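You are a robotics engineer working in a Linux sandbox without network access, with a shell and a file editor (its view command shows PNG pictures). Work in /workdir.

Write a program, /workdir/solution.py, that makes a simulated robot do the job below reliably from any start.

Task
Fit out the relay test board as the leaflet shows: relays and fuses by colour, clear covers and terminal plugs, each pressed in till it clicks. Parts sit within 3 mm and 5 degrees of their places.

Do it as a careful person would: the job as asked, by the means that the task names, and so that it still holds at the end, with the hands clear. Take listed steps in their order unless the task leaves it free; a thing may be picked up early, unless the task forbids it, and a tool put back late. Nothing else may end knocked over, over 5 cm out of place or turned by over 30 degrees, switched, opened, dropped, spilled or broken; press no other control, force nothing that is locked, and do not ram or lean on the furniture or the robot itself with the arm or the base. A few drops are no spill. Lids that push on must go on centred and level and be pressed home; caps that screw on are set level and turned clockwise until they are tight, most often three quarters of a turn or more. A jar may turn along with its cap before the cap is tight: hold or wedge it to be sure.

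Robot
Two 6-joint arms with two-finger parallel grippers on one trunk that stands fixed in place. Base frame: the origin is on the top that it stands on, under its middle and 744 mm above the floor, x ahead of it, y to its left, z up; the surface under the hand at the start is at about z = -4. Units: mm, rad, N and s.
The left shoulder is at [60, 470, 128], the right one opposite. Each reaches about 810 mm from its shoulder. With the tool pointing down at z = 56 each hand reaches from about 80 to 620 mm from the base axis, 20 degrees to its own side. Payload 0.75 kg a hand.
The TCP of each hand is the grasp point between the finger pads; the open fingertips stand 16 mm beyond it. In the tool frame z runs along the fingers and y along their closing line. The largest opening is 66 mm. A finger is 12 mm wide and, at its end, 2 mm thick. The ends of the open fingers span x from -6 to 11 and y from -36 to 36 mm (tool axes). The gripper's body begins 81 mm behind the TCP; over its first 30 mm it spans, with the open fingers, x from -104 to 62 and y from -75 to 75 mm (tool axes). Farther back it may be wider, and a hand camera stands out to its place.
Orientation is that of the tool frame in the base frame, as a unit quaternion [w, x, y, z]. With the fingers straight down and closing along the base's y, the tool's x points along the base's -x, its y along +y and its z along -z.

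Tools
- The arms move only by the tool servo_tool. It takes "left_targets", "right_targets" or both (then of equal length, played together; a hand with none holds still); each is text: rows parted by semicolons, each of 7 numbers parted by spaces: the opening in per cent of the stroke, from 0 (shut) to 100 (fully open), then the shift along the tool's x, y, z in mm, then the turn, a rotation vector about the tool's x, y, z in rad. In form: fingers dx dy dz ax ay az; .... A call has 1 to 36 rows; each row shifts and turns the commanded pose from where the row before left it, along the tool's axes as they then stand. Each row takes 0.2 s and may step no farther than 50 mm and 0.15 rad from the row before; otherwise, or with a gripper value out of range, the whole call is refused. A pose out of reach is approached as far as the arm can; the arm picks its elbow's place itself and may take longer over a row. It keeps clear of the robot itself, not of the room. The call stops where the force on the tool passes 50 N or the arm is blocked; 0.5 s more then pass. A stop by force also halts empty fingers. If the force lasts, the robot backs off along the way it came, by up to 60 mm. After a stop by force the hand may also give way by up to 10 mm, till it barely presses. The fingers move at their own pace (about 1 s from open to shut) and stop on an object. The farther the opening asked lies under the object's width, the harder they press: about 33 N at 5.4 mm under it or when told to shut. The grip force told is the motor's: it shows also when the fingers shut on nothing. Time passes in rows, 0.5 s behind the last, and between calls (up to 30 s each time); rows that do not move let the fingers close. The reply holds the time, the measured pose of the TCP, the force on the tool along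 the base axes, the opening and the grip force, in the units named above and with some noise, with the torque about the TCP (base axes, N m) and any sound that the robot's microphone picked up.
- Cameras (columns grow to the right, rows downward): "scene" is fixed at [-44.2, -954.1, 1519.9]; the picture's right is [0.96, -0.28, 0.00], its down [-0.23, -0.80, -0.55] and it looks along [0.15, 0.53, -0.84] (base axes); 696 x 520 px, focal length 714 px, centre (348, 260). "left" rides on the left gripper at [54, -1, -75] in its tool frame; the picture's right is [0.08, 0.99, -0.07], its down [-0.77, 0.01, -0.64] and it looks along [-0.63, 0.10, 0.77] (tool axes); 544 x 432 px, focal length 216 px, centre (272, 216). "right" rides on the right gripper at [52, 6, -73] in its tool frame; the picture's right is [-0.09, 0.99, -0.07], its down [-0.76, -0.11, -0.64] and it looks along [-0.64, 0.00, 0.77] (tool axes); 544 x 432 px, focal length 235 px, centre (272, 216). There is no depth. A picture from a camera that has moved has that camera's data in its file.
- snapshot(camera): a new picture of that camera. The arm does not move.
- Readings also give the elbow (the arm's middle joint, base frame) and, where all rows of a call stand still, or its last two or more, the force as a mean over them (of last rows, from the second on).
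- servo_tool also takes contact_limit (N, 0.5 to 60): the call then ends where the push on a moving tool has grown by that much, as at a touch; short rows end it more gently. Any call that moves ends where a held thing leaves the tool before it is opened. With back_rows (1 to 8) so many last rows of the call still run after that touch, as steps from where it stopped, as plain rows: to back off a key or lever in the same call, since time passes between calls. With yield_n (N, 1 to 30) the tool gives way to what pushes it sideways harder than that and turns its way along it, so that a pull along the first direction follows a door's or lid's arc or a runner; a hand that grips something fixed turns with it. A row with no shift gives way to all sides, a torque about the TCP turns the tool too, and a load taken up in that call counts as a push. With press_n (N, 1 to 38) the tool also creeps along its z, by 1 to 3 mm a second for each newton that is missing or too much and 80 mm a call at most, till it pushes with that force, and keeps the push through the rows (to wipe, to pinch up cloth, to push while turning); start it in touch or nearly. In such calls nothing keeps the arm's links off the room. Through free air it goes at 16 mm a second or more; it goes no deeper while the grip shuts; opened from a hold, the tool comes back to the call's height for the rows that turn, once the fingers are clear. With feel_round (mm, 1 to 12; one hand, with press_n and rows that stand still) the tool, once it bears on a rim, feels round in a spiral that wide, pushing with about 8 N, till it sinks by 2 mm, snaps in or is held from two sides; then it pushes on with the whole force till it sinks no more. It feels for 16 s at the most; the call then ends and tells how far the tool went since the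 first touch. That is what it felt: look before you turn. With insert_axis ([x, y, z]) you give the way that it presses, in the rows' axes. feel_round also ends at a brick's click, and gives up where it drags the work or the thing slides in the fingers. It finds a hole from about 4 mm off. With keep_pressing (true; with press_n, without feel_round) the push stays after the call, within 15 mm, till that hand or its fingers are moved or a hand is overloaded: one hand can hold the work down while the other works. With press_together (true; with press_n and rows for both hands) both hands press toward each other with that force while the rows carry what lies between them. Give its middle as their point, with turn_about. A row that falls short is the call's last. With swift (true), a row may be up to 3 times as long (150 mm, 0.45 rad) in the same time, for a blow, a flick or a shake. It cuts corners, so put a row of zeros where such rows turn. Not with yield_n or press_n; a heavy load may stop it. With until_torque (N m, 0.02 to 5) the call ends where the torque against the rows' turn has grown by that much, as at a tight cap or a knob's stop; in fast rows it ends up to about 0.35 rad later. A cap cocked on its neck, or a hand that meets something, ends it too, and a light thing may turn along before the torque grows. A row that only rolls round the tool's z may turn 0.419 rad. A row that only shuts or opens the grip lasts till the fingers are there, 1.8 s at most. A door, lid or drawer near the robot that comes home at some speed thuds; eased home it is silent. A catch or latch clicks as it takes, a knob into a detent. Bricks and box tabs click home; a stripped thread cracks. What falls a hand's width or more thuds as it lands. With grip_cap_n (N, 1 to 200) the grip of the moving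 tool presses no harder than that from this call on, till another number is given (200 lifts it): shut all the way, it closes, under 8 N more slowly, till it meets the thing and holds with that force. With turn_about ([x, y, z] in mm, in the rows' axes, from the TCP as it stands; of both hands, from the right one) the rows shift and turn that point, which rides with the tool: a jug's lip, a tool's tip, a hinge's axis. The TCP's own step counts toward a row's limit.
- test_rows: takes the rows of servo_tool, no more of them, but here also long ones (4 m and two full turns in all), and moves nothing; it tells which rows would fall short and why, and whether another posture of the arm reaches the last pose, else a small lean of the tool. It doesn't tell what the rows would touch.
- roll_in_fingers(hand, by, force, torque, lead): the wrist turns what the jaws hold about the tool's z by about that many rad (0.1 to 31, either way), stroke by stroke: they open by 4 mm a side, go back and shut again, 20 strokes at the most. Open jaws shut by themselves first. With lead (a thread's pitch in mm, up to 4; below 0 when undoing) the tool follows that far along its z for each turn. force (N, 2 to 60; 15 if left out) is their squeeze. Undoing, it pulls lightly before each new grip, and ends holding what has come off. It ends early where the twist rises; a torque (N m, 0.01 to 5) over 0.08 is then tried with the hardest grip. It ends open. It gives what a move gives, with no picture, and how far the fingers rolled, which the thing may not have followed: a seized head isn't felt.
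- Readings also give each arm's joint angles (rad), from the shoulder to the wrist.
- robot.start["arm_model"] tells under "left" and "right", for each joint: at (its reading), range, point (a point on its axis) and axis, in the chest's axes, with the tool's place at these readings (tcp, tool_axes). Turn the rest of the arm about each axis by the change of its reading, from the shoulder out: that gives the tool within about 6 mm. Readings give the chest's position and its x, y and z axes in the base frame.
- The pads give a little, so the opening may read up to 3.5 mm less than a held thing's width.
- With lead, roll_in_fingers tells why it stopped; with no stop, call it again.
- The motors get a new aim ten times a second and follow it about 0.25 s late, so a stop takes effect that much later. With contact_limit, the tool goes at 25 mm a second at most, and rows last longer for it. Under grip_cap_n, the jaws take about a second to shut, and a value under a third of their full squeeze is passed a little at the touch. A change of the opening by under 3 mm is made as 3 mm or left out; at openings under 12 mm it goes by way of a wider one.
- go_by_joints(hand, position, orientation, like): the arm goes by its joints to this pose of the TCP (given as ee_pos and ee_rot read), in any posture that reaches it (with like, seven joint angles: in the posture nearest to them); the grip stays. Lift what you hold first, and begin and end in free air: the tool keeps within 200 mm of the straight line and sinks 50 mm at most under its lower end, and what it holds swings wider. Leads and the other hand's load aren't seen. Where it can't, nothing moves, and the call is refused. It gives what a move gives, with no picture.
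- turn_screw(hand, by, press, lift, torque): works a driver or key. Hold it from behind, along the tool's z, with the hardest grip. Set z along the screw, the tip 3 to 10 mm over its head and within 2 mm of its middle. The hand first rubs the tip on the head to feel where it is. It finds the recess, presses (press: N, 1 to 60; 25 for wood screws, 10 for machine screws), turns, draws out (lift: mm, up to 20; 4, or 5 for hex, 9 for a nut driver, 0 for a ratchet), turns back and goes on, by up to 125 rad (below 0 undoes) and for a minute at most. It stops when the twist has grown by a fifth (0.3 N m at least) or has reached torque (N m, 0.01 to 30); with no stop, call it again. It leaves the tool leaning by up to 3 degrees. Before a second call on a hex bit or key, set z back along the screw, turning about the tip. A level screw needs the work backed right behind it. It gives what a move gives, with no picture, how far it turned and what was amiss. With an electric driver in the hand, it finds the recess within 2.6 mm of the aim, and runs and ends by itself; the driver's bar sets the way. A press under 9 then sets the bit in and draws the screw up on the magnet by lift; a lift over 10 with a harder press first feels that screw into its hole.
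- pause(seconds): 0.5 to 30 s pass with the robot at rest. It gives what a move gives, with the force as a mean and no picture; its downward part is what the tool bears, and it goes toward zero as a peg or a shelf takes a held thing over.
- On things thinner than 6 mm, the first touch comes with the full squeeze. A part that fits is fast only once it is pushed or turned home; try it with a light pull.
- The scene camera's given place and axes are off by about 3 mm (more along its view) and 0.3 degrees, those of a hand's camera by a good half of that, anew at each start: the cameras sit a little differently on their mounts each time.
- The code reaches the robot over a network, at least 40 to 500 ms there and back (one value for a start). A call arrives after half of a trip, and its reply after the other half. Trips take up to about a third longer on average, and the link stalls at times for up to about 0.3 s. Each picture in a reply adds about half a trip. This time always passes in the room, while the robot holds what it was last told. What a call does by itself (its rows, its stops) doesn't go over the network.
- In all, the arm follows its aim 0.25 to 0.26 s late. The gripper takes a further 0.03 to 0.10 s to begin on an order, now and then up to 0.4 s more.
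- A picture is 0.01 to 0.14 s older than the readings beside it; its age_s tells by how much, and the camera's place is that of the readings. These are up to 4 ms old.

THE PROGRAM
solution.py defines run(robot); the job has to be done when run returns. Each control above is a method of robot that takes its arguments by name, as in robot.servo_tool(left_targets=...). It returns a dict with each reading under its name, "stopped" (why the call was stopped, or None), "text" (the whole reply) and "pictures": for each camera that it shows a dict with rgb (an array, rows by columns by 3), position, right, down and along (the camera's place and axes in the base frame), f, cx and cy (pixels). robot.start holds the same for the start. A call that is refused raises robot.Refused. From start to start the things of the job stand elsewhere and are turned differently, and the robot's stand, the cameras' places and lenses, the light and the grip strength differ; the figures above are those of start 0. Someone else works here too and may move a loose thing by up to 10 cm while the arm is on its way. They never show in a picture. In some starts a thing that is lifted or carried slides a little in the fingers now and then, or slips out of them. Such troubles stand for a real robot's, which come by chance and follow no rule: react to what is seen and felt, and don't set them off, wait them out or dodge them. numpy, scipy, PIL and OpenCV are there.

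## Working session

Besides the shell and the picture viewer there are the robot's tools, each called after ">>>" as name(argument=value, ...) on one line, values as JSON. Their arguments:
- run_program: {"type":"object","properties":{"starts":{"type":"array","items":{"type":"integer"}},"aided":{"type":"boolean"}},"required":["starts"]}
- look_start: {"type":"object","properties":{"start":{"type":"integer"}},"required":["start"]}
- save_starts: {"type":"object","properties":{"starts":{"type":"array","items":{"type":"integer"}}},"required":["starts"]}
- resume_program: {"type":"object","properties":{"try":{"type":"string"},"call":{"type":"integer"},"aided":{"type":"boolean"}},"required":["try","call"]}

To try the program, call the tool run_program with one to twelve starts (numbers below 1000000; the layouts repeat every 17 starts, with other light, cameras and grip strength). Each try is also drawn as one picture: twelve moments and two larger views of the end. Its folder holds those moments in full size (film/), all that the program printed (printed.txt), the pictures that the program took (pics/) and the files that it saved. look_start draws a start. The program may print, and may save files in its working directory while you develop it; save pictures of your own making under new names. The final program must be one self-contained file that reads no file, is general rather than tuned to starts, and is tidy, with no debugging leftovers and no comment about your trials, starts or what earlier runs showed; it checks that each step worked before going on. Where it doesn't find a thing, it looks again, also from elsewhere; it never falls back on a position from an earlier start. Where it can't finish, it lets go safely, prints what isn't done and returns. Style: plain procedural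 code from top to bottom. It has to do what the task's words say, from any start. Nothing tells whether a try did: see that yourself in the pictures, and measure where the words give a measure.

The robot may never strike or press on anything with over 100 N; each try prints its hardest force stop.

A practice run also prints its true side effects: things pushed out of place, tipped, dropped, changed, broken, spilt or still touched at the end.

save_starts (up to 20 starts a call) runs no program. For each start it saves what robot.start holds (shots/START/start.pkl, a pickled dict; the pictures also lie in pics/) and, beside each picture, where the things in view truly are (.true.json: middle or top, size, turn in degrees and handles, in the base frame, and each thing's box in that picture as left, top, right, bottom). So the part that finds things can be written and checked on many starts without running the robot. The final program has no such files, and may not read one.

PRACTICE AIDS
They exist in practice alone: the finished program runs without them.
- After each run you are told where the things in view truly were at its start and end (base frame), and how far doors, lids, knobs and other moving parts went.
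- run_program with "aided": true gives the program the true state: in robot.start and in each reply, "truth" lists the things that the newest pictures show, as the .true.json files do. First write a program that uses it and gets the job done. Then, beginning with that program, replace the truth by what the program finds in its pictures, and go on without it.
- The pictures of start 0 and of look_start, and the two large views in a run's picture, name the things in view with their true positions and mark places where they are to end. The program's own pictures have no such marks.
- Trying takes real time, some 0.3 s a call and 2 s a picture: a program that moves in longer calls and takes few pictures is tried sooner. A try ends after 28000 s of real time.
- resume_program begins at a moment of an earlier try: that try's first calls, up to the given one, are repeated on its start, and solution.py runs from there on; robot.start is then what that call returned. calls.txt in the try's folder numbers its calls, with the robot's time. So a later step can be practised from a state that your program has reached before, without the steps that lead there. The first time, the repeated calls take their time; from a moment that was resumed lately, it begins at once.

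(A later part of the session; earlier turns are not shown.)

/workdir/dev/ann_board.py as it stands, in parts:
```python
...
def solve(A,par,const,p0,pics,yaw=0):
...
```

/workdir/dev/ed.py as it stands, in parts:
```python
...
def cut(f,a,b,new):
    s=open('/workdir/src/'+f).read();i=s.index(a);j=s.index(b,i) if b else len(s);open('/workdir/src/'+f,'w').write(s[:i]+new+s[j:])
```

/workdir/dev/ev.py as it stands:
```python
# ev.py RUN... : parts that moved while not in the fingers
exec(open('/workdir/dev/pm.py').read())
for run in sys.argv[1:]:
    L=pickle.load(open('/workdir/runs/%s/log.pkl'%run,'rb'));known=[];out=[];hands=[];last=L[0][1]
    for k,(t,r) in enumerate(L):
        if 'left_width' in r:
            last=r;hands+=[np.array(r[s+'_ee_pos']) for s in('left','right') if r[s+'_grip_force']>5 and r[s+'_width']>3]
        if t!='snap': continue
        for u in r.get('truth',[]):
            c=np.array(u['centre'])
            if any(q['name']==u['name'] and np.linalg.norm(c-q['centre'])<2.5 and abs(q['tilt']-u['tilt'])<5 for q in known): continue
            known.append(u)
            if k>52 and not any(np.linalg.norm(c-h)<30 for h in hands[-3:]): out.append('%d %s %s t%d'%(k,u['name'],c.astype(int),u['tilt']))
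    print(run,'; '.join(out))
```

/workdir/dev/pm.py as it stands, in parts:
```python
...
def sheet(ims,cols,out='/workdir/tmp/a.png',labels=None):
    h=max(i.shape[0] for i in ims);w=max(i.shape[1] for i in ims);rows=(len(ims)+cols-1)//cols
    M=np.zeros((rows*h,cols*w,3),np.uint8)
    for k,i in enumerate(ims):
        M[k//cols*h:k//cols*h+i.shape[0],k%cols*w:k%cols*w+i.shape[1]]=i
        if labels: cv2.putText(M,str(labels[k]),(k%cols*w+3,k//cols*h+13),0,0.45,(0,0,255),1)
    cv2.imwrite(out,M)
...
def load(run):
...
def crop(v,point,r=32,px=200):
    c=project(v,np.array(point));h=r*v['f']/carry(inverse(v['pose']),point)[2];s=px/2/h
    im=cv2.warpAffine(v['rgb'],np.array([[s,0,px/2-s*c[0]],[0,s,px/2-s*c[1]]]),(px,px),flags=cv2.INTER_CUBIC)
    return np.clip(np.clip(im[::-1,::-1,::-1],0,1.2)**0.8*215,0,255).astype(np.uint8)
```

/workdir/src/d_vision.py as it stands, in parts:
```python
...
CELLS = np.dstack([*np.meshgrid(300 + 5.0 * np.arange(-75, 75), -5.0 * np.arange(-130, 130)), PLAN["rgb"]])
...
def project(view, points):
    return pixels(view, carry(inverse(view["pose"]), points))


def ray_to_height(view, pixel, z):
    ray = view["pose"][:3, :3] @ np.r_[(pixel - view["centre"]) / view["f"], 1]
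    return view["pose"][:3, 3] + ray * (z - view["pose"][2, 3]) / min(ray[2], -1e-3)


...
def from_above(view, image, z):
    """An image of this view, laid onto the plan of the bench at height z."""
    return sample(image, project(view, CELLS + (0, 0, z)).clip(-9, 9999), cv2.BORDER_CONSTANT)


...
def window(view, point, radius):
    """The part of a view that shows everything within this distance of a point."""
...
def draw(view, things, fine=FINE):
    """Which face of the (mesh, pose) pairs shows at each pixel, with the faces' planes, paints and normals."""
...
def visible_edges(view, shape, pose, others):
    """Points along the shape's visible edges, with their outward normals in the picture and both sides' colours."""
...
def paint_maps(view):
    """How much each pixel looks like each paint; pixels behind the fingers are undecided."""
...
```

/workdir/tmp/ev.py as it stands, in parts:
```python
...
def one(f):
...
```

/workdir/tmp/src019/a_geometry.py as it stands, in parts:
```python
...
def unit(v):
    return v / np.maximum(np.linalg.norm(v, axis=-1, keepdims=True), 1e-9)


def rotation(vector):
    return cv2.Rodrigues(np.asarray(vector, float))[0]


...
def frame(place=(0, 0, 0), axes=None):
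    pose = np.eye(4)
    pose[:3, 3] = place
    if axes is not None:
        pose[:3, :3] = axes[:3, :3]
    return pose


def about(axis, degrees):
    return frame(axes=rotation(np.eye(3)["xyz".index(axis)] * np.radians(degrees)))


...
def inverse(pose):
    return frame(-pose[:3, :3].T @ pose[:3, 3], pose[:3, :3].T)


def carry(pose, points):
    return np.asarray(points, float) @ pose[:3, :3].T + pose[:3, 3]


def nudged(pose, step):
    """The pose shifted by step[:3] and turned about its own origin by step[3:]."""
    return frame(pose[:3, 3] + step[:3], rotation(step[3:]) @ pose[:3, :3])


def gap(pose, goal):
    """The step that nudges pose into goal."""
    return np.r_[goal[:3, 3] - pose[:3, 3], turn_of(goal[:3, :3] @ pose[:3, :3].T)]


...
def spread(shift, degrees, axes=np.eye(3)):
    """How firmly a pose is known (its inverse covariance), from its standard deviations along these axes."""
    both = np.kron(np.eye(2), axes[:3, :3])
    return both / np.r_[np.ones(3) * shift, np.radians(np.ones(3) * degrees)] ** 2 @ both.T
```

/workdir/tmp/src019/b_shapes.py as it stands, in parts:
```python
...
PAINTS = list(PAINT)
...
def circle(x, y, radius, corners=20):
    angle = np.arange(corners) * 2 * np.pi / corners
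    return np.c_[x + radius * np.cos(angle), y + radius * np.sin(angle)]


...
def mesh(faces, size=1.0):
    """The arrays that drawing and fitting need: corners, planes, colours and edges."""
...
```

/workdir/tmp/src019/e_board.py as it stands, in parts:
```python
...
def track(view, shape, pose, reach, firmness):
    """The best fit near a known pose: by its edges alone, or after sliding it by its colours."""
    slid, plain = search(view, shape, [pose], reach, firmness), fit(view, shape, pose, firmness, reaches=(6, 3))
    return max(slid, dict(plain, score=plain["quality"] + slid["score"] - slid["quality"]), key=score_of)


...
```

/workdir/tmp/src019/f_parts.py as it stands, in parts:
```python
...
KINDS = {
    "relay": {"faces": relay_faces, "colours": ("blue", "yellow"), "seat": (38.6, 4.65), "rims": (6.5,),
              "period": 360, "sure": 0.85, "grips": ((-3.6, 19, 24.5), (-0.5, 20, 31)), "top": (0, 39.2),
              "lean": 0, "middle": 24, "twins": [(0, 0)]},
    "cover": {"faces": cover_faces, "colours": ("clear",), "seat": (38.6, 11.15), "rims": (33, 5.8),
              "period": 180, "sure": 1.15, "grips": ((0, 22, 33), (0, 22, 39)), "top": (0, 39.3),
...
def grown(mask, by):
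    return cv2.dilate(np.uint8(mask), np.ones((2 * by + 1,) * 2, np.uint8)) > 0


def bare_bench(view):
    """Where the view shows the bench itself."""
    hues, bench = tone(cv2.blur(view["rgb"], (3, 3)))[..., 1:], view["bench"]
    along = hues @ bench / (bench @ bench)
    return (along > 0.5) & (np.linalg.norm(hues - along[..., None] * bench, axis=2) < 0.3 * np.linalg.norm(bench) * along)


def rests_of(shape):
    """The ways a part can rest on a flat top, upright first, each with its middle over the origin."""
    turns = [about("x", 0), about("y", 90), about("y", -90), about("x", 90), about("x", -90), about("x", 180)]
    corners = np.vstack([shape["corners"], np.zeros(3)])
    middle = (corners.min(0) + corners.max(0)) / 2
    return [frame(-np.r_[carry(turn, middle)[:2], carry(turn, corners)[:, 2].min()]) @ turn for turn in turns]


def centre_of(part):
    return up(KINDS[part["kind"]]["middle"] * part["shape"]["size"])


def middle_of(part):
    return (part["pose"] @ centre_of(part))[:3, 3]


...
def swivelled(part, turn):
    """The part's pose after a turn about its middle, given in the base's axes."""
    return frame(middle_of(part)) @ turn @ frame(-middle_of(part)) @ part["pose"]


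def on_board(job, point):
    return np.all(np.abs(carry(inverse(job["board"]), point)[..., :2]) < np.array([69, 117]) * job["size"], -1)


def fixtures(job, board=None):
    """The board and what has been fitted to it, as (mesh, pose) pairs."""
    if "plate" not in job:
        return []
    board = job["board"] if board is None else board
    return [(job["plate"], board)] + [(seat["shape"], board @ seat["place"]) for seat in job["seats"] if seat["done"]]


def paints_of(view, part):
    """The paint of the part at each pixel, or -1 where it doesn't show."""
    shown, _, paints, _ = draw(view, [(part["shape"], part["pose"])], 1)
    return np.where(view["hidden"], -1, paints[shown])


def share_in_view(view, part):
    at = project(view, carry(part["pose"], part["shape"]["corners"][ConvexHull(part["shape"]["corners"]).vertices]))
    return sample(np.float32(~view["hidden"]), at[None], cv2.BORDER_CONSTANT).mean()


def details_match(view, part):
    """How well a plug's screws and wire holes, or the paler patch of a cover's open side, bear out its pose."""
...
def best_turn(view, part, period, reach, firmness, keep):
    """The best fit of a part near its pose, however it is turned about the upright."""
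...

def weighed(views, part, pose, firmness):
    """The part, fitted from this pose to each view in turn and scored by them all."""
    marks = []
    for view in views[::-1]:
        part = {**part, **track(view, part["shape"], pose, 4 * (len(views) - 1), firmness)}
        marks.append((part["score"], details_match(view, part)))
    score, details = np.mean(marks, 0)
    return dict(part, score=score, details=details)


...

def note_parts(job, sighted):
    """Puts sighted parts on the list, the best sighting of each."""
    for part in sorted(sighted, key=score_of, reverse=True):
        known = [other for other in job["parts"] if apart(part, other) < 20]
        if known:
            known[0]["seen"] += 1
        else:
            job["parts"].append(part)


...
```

View /workdir/tmp/a.png

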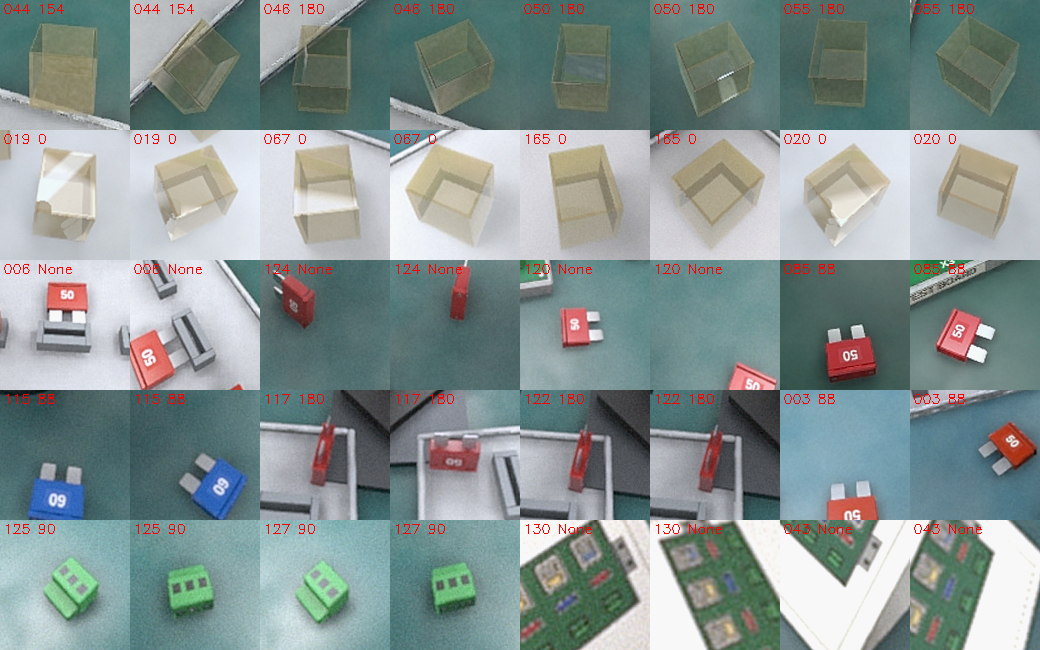

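```bash
cd /workdir && cat > tmp/e.py <<'E'
exec(open('/workdir/dev/ed.py').read())
cut('f_parts.py','def paints_of(','def paints_of(','''def unexplained(job, view):
    """The view, without the colours that the board and its fitted parts account for."""
    maps, things = paint_maps(view).copy(), fixtures(job)
    for layer in (things, [thing for thing in things if thing[0] is not job["shapes"]["cover", "clear"]]):
        shown, _, paints, _ = draw(view, layer, 1)
        for paint in map(PAINTS.index, ("copper", "blue", "yellow", "red", "green", "clear")):
            maps[paint, grown(paints[shown] == paint, 3)] = 0
    maps[PAINTS.index("green"), grown(paints[shown] == PAINTS.index("laminate"), 3)] *= 0.4
    return dict(view, maps=maps)


''')
cut('f_parts.py','def weighed(','def note_parts(','''def agreed(poses, informations):
    """The pose that the fits of several views agree on, and how much they disagree."""
    weights = [np.linalg.inv(np.linalg.inv(one) + np.linalg.inv(spread(1.5, 2.5))) for one in informations]
    steps = [gap(poses[0], pose) for pose in poses]
    mean = np.linalg.solve(sum(weights), sum(weight @ step for weight, step in zip(weights, steps)))
    return nudged(poses[0], mean), sum((step - mean) @ weight @ (step - mean) for weight, step in zip(weights, steps))


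def oddness(job, part):
    """How far a pose is from resting on one of the part's faces and on the bench."""
    lean = min(np.linalg.norm(rest[2, :3] - part["pose"][2, :3]) for rest in rests_of(part["shape"]))
    height = carry(part["pose"], part["shape"]["corners"])[:, 2].min() - job["floor"]
    beyond = max(-8 - height, height - (55 if on_board(job, middle_of(part)) else 12), 0)
    return np.clip(lean - 0.12, 0, 0.25) / 3 + beyond / 60


def weighed(job, views, part, pose, firmness):
    """The part, fitted from this pose to all views and scored by them."""
    fits = [{**part, **track(view, part["shape"], pose, 6 * (len(views) - 1), firmness)} for view in views]
    pose, discord = agreed([one["pose"] for one in fits], [one["information"] + firmness for one in fits])
    part = dict(fits[0], pose=pose, details=np.mean([details_match(view, one) for view, one in zip(views, fits)]))
    part["extra"] = discord, oddness(job, part), part["details"]
    return dict(part, score=np.mean([one["score"] for one in fits]) - oddness(job, part) - min(discord / 150, 0.3))


def likeliest(parts):
    return max(parts, key=lambda part: part["score"] + part["details"])


def patches(view, paint, level):
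    """The plan of the bench at this height, showing where the view has patches of a paint."""
    plan = from_above(view, view["maps"][PAINTS.index(paint)] * ~(view["hidden"] | bare_bench(view)), level)
    if paint == "black":
        return 2 * (cv2.GaussianBlur(plan, (0, 0), 2.4) - 2 * cv2.GaussianBlur(plan, (0, 0), 8))
    return cv2.GaussianBlur(plan, (0, 0), 2.4 if paint == "clear" else 1) / {"clear": 3, "green": 2.4, "copper": 1.8}.get(paint, 1)


def peak_of(plan, level):
    return CELLS[np.unravel_index(plan.argmax(), plan.shape)] + (0, 0, level)


def identify(job, views, point, kind, colour, astray, expected=False):
    """The part of this kind that the views show at a point, if any."""
    views, facts = [unexplained(job, window(view, point, 55)) for view in views], KINDS[kind]
    view, shape = views[0], job["shapes"][kind, colour]
    reach = (11 + 3 * (kind == "cover") + 12 * (len(views) > 1)) * view["f"] / np.linalg.norm(point - view["pose"][:3, 3])
    ground = job["board"][2, 3] + 8 if on_board(job, point) else job["floor"]
    firmness = spread((6, 6, 8), (5, 5, 12)) if astray else spread((6, 6, 3), (1, 1, 12))
    parts, keep = [], 3 + expected * (1 if astray else 6)
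    for rest in rests_of(shape) if astray else [about("y", facts["lean"])]:
        part = {"kind": kind, "colour": colour, "shape": shape, "pose": rest, "astray": astray, "seen": 1, "rank": 0, "tried": []}
        height = middle_of(part)[2]
        part["pose"] = frame(ray_to_height(view, project(view, point), ground + height) - middle_of(part)) @ rest
        parts.append(best_turn(view, part, 360 if astray else facts["period"], reach, firmness, keep))
    best = likeliest(weighed(job, views, part, part["pose"], firmness) for part in parts)
    twins = [best["pose"] @ centre_of(best) @ about("y", y) @ about("z", z) @ inverse(centre_of(best))
             for y, z in facts["twins"][1:] if astray or y == 0]
    best = likeliest([best] + [weighed(job, views, best, pose, firmness) for pose in twins])
    leans = [swivelled(best, frame(axes=rotation((x, y, 0)))) for x, y in circle(0, 0, 0.35, 6) if len(views) > 1]
    best = likeliest([best] + [weighed(job, views, best, pose, spread((6, 6, 8), 10)) for pose in leans])
    if best["score"] < facts["sure"] - 0.12 * (astray or expected) or share_in_view(view, best) < 0.7:
        return None
    own = paints_of(view, best) == PAINTS.index(colour)
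    colour = max(facts["colours"], key=lambda name: view["maps"][PAINTS.index(name)][own].sum())
    return dict(best, colour=colour, shape=job["shapes"][kind, colour])


def spot_parts(job, view, around, radius, kinds=tuple(KINDS), astray=False):
    """The loose parts that a view shows within this distance of a point, but for those that are known."""
    rest, level = unexplained(job, view), job["floor"] + 24
    sight = unit(CELLS + (0, 0, level) - view["pose"][:3, 3])
    near = (np.linalg.norm(CELLS[..., :2] - around[:2], axis=2) < radius) & (sight[..., 2] < -0.6)
    known = [(part["shape"], part["pose"]) for part in job["parts"]] + fixtures(job) * (not astray)
    if known:
        rest["hidden"] = view["hidden"] | grown(draw(view, known, 1)[0] >= 0, 4)
    found = []
    for paint in ("yellow", "red", "blue", "copper", "green", "clear", "black"):
        suspects = {kind: colour for (kind, colour), shape in reversed(job["shapes"].items())
                    if kind in kinds and PAINTS.index(paint) in shape["paint"] and (paint != "black" or kind == "relay")}
        tried = ~near | (paint == "black") & grown(on_board(job, CELLS), 3)
        for _ in range((4 if astray else 9) * bool(suspects)):
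            plan = patches(rest, paint, level) * ~tried
            if plan.max() < 0.17:
                break
            point = peak_of(plan, level)
            tried |= np.linalg.norm(CELLS[..., :2] - point[:2], axis=2) < 22
            parts = list(filter(None, (identify(job, [view], point, kind, colour, astray) for kind, colour in suspects.items())))
            if parts:
                found.append(max(parts, key=score_of))
                rest["hidden"] = rest["hidden"] | grown(paints_of(view, found[-1]) >= 0, 1)
    return found


''')
E
python tmp/e.py; export OMP_NUM_THREADS=1 OPENBLAS_NUM_THREADS=1; time python tmp/ev.py a relay,cover,fuse,plug
```

```text
relay 6s ok 40/42 low ok 147:0.74 099:0.84 104:0.85 098:0.86 078:0.89 | ground [-7.67 -5.63  1.36  4.95  6.62]
   bad 029B:52/176 0.61 088:0/0 0.79
   neg 159B:0.99 092:0.97 158B:0.90 077B:0.85 144B:0.74 139B:0.72 101B:0.71 148B:0.71
cover 4s ok 12/21 low ok 067:1.52 066:1.56 020:1.59 165:1.61 009:1.61 | ground [-5.54 -4.04 -3.11 -2.19 -1.55]
   bad 019:0/88 1.41 044:154/90 1.64 045:154/90 1.65 046:180/90 1.68 047:180/90 1.69 050:180/0 1.59 051:180/0 1.59 055:180/90 1.70 056:180/0 1.67
   neg 049:1.70 048:1.63
fuse 4s ok 47/52 low ok 030:0.67 007:0.77 026:0.83 008:0.88 025:0.88 | ground [-6.62 -5.14 -0.73  1.15  2.96]
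   bad 003:88/174 0.79 112:88/77 1.42 113:88/77 1.39 117:180/101 0.73 122:180/90 0.86
   neg 006:1.13 124:1.10 120:1.00 110:0.62 081:0.61 079:0.48 061:0.46 060:0.42
plug 4s ok 9/11 low ok 040:0.85 036:0.88 143:0.90 142:0.92 039:0.93 | ground [-1.17 -0.62  0.66  2.17  2.19]
   bad 125:90/4 0.80 127:90/2 0.79
   neg 043:0.86 130:0.85 041:0.80 126:0.61 042:0.49 129:0.49 128:0.41 069B:0.33
real	7m12.403s
user	12m28.914s
sys	0m15.542s
```

```bash
cd /workdir && cat > tmp/vb.py <<'E'
exec(open('/workdir/dev/pm.py').read())
import glob
R={r['f']:r for r in pickle.load(open('tmp/ev_%s.pkl'%sys.argv[1],'rb'))};ims=[];lab=[]
for i in sys.argv[2:]:
    d=pickle.load(open(glob.glob('tmp/as/%s_*'%i)[0],'rb'));r=R[i];size=pickle.load(open('runs/%s/job.pkl'%d['run'],'rb'))['size']
    sh=mesh(KINDS[d['kind']]['faces'](d['colour']),size);print(i,d['run'],d['k'],r['t'],'%.0f %.2f'%(r['tilt'],r['score']),np.array(r['extra']),'low %.0f'%r['low'])
    for v in d['views']:
        c=carry(r['pose'],(0,0,17));im=crop(v,c,32,170);s=85/(32*v['f']/carry(inverse(v['pose']),c)[2])
        for q in (project(v,c)-visible_edges(v,sh,r['pose'],[])['at'])*s+84: cv2.circle(im,tuple(q.astype(int)),0,(0,255,255),-1)
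        ims.append(im);lab.append(i)
sheet(ims,6,labels=lab)
E
python tmp/vb.py a 029 088 147 159 092 158 077 030 112 117 125 040 043 130 041
```

```text
029 019_start19 249 52 176 0.61 [3.69 0.   0.  ] low 18
088 019_start28 72 0 0 0.79 [5.64 0.   0.  ] low 6
147 020_start29 201 30 30 0.74 [1.9  0.08 0.  ] low 22
159 020_start37 293 None 0 0.99 [0.9 0.  0. ] low 25
092 019_start28 338 None 95 0.97 [0.27 0.   0.  ] low -2
158 020_start37 282 None 84 0.90 [1.33 0.   0.  ] low 23
077 019_start27 780 None 87 0.85 [3.72 0.02 0.  ] low 15
030 019_start19 461 89 89 0.67 [6.95 0.08 0.  ] low 17
112 019_start30 509 88 77 1.42 [1.71 0.03 0.  ] low 0
117 019_start32 445 180 102 0.73 [4.23 0.07 0.  ] low -10
125 019_start33 440 90 4 0.80 [10.73  0.    0.28] low -4
040 019_start19 795 4 6 0.85 [3.9  0.   0.25] low 2
043 019_start19 890 None 165 0.86 [12.64  0.05  0.  ] low 11
130 019_start33 850 None 91 0.85 [1.91 0.   0.  ] low 3
041 019_start19 819 None 94 0.80 [5.68 0.05 0.  ] low 0
```

View /workdir/tmp/a.png

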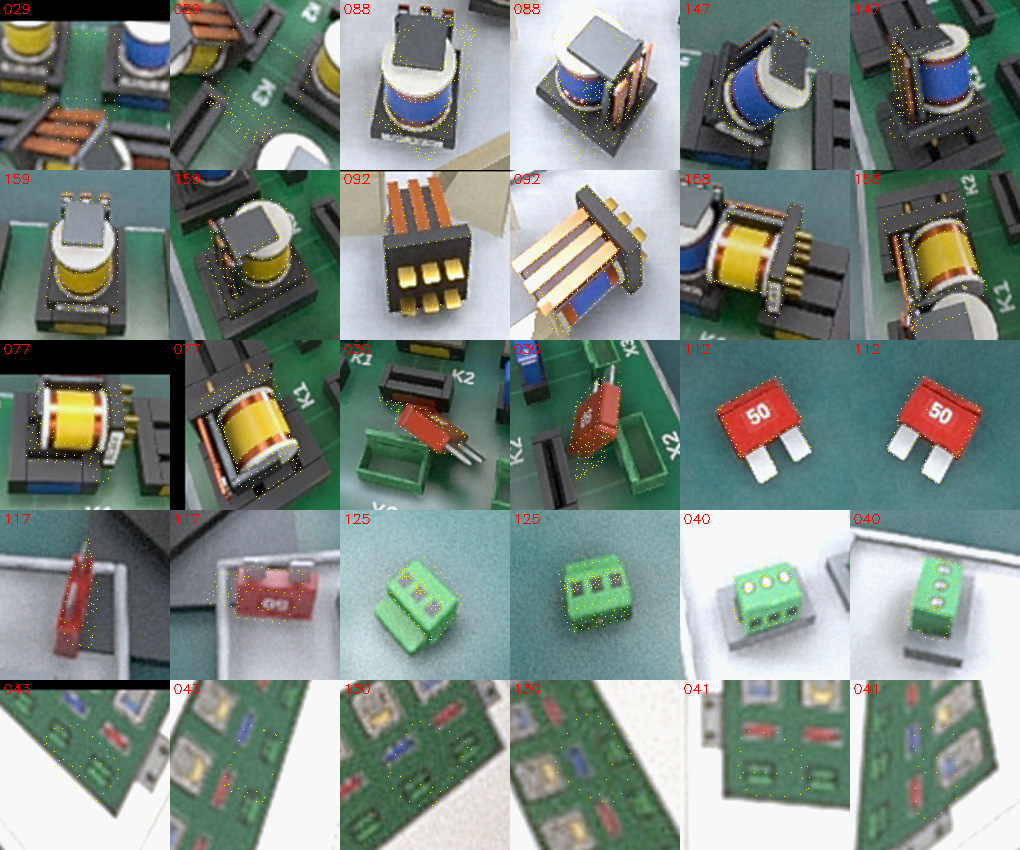

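```bash
cd /workdir && wc -l src/*
```

```text
   78 src/a_geometry.py
  136 src/b_shapes.py
  212 src/c_arm.py
  285 src/d_vision.py
  100 src/e_board.py
  232 src/f_parts.py
  265 src/g_plan.py
  375 src/h_work.py
  101 src/i_run.py
 1784 total
```

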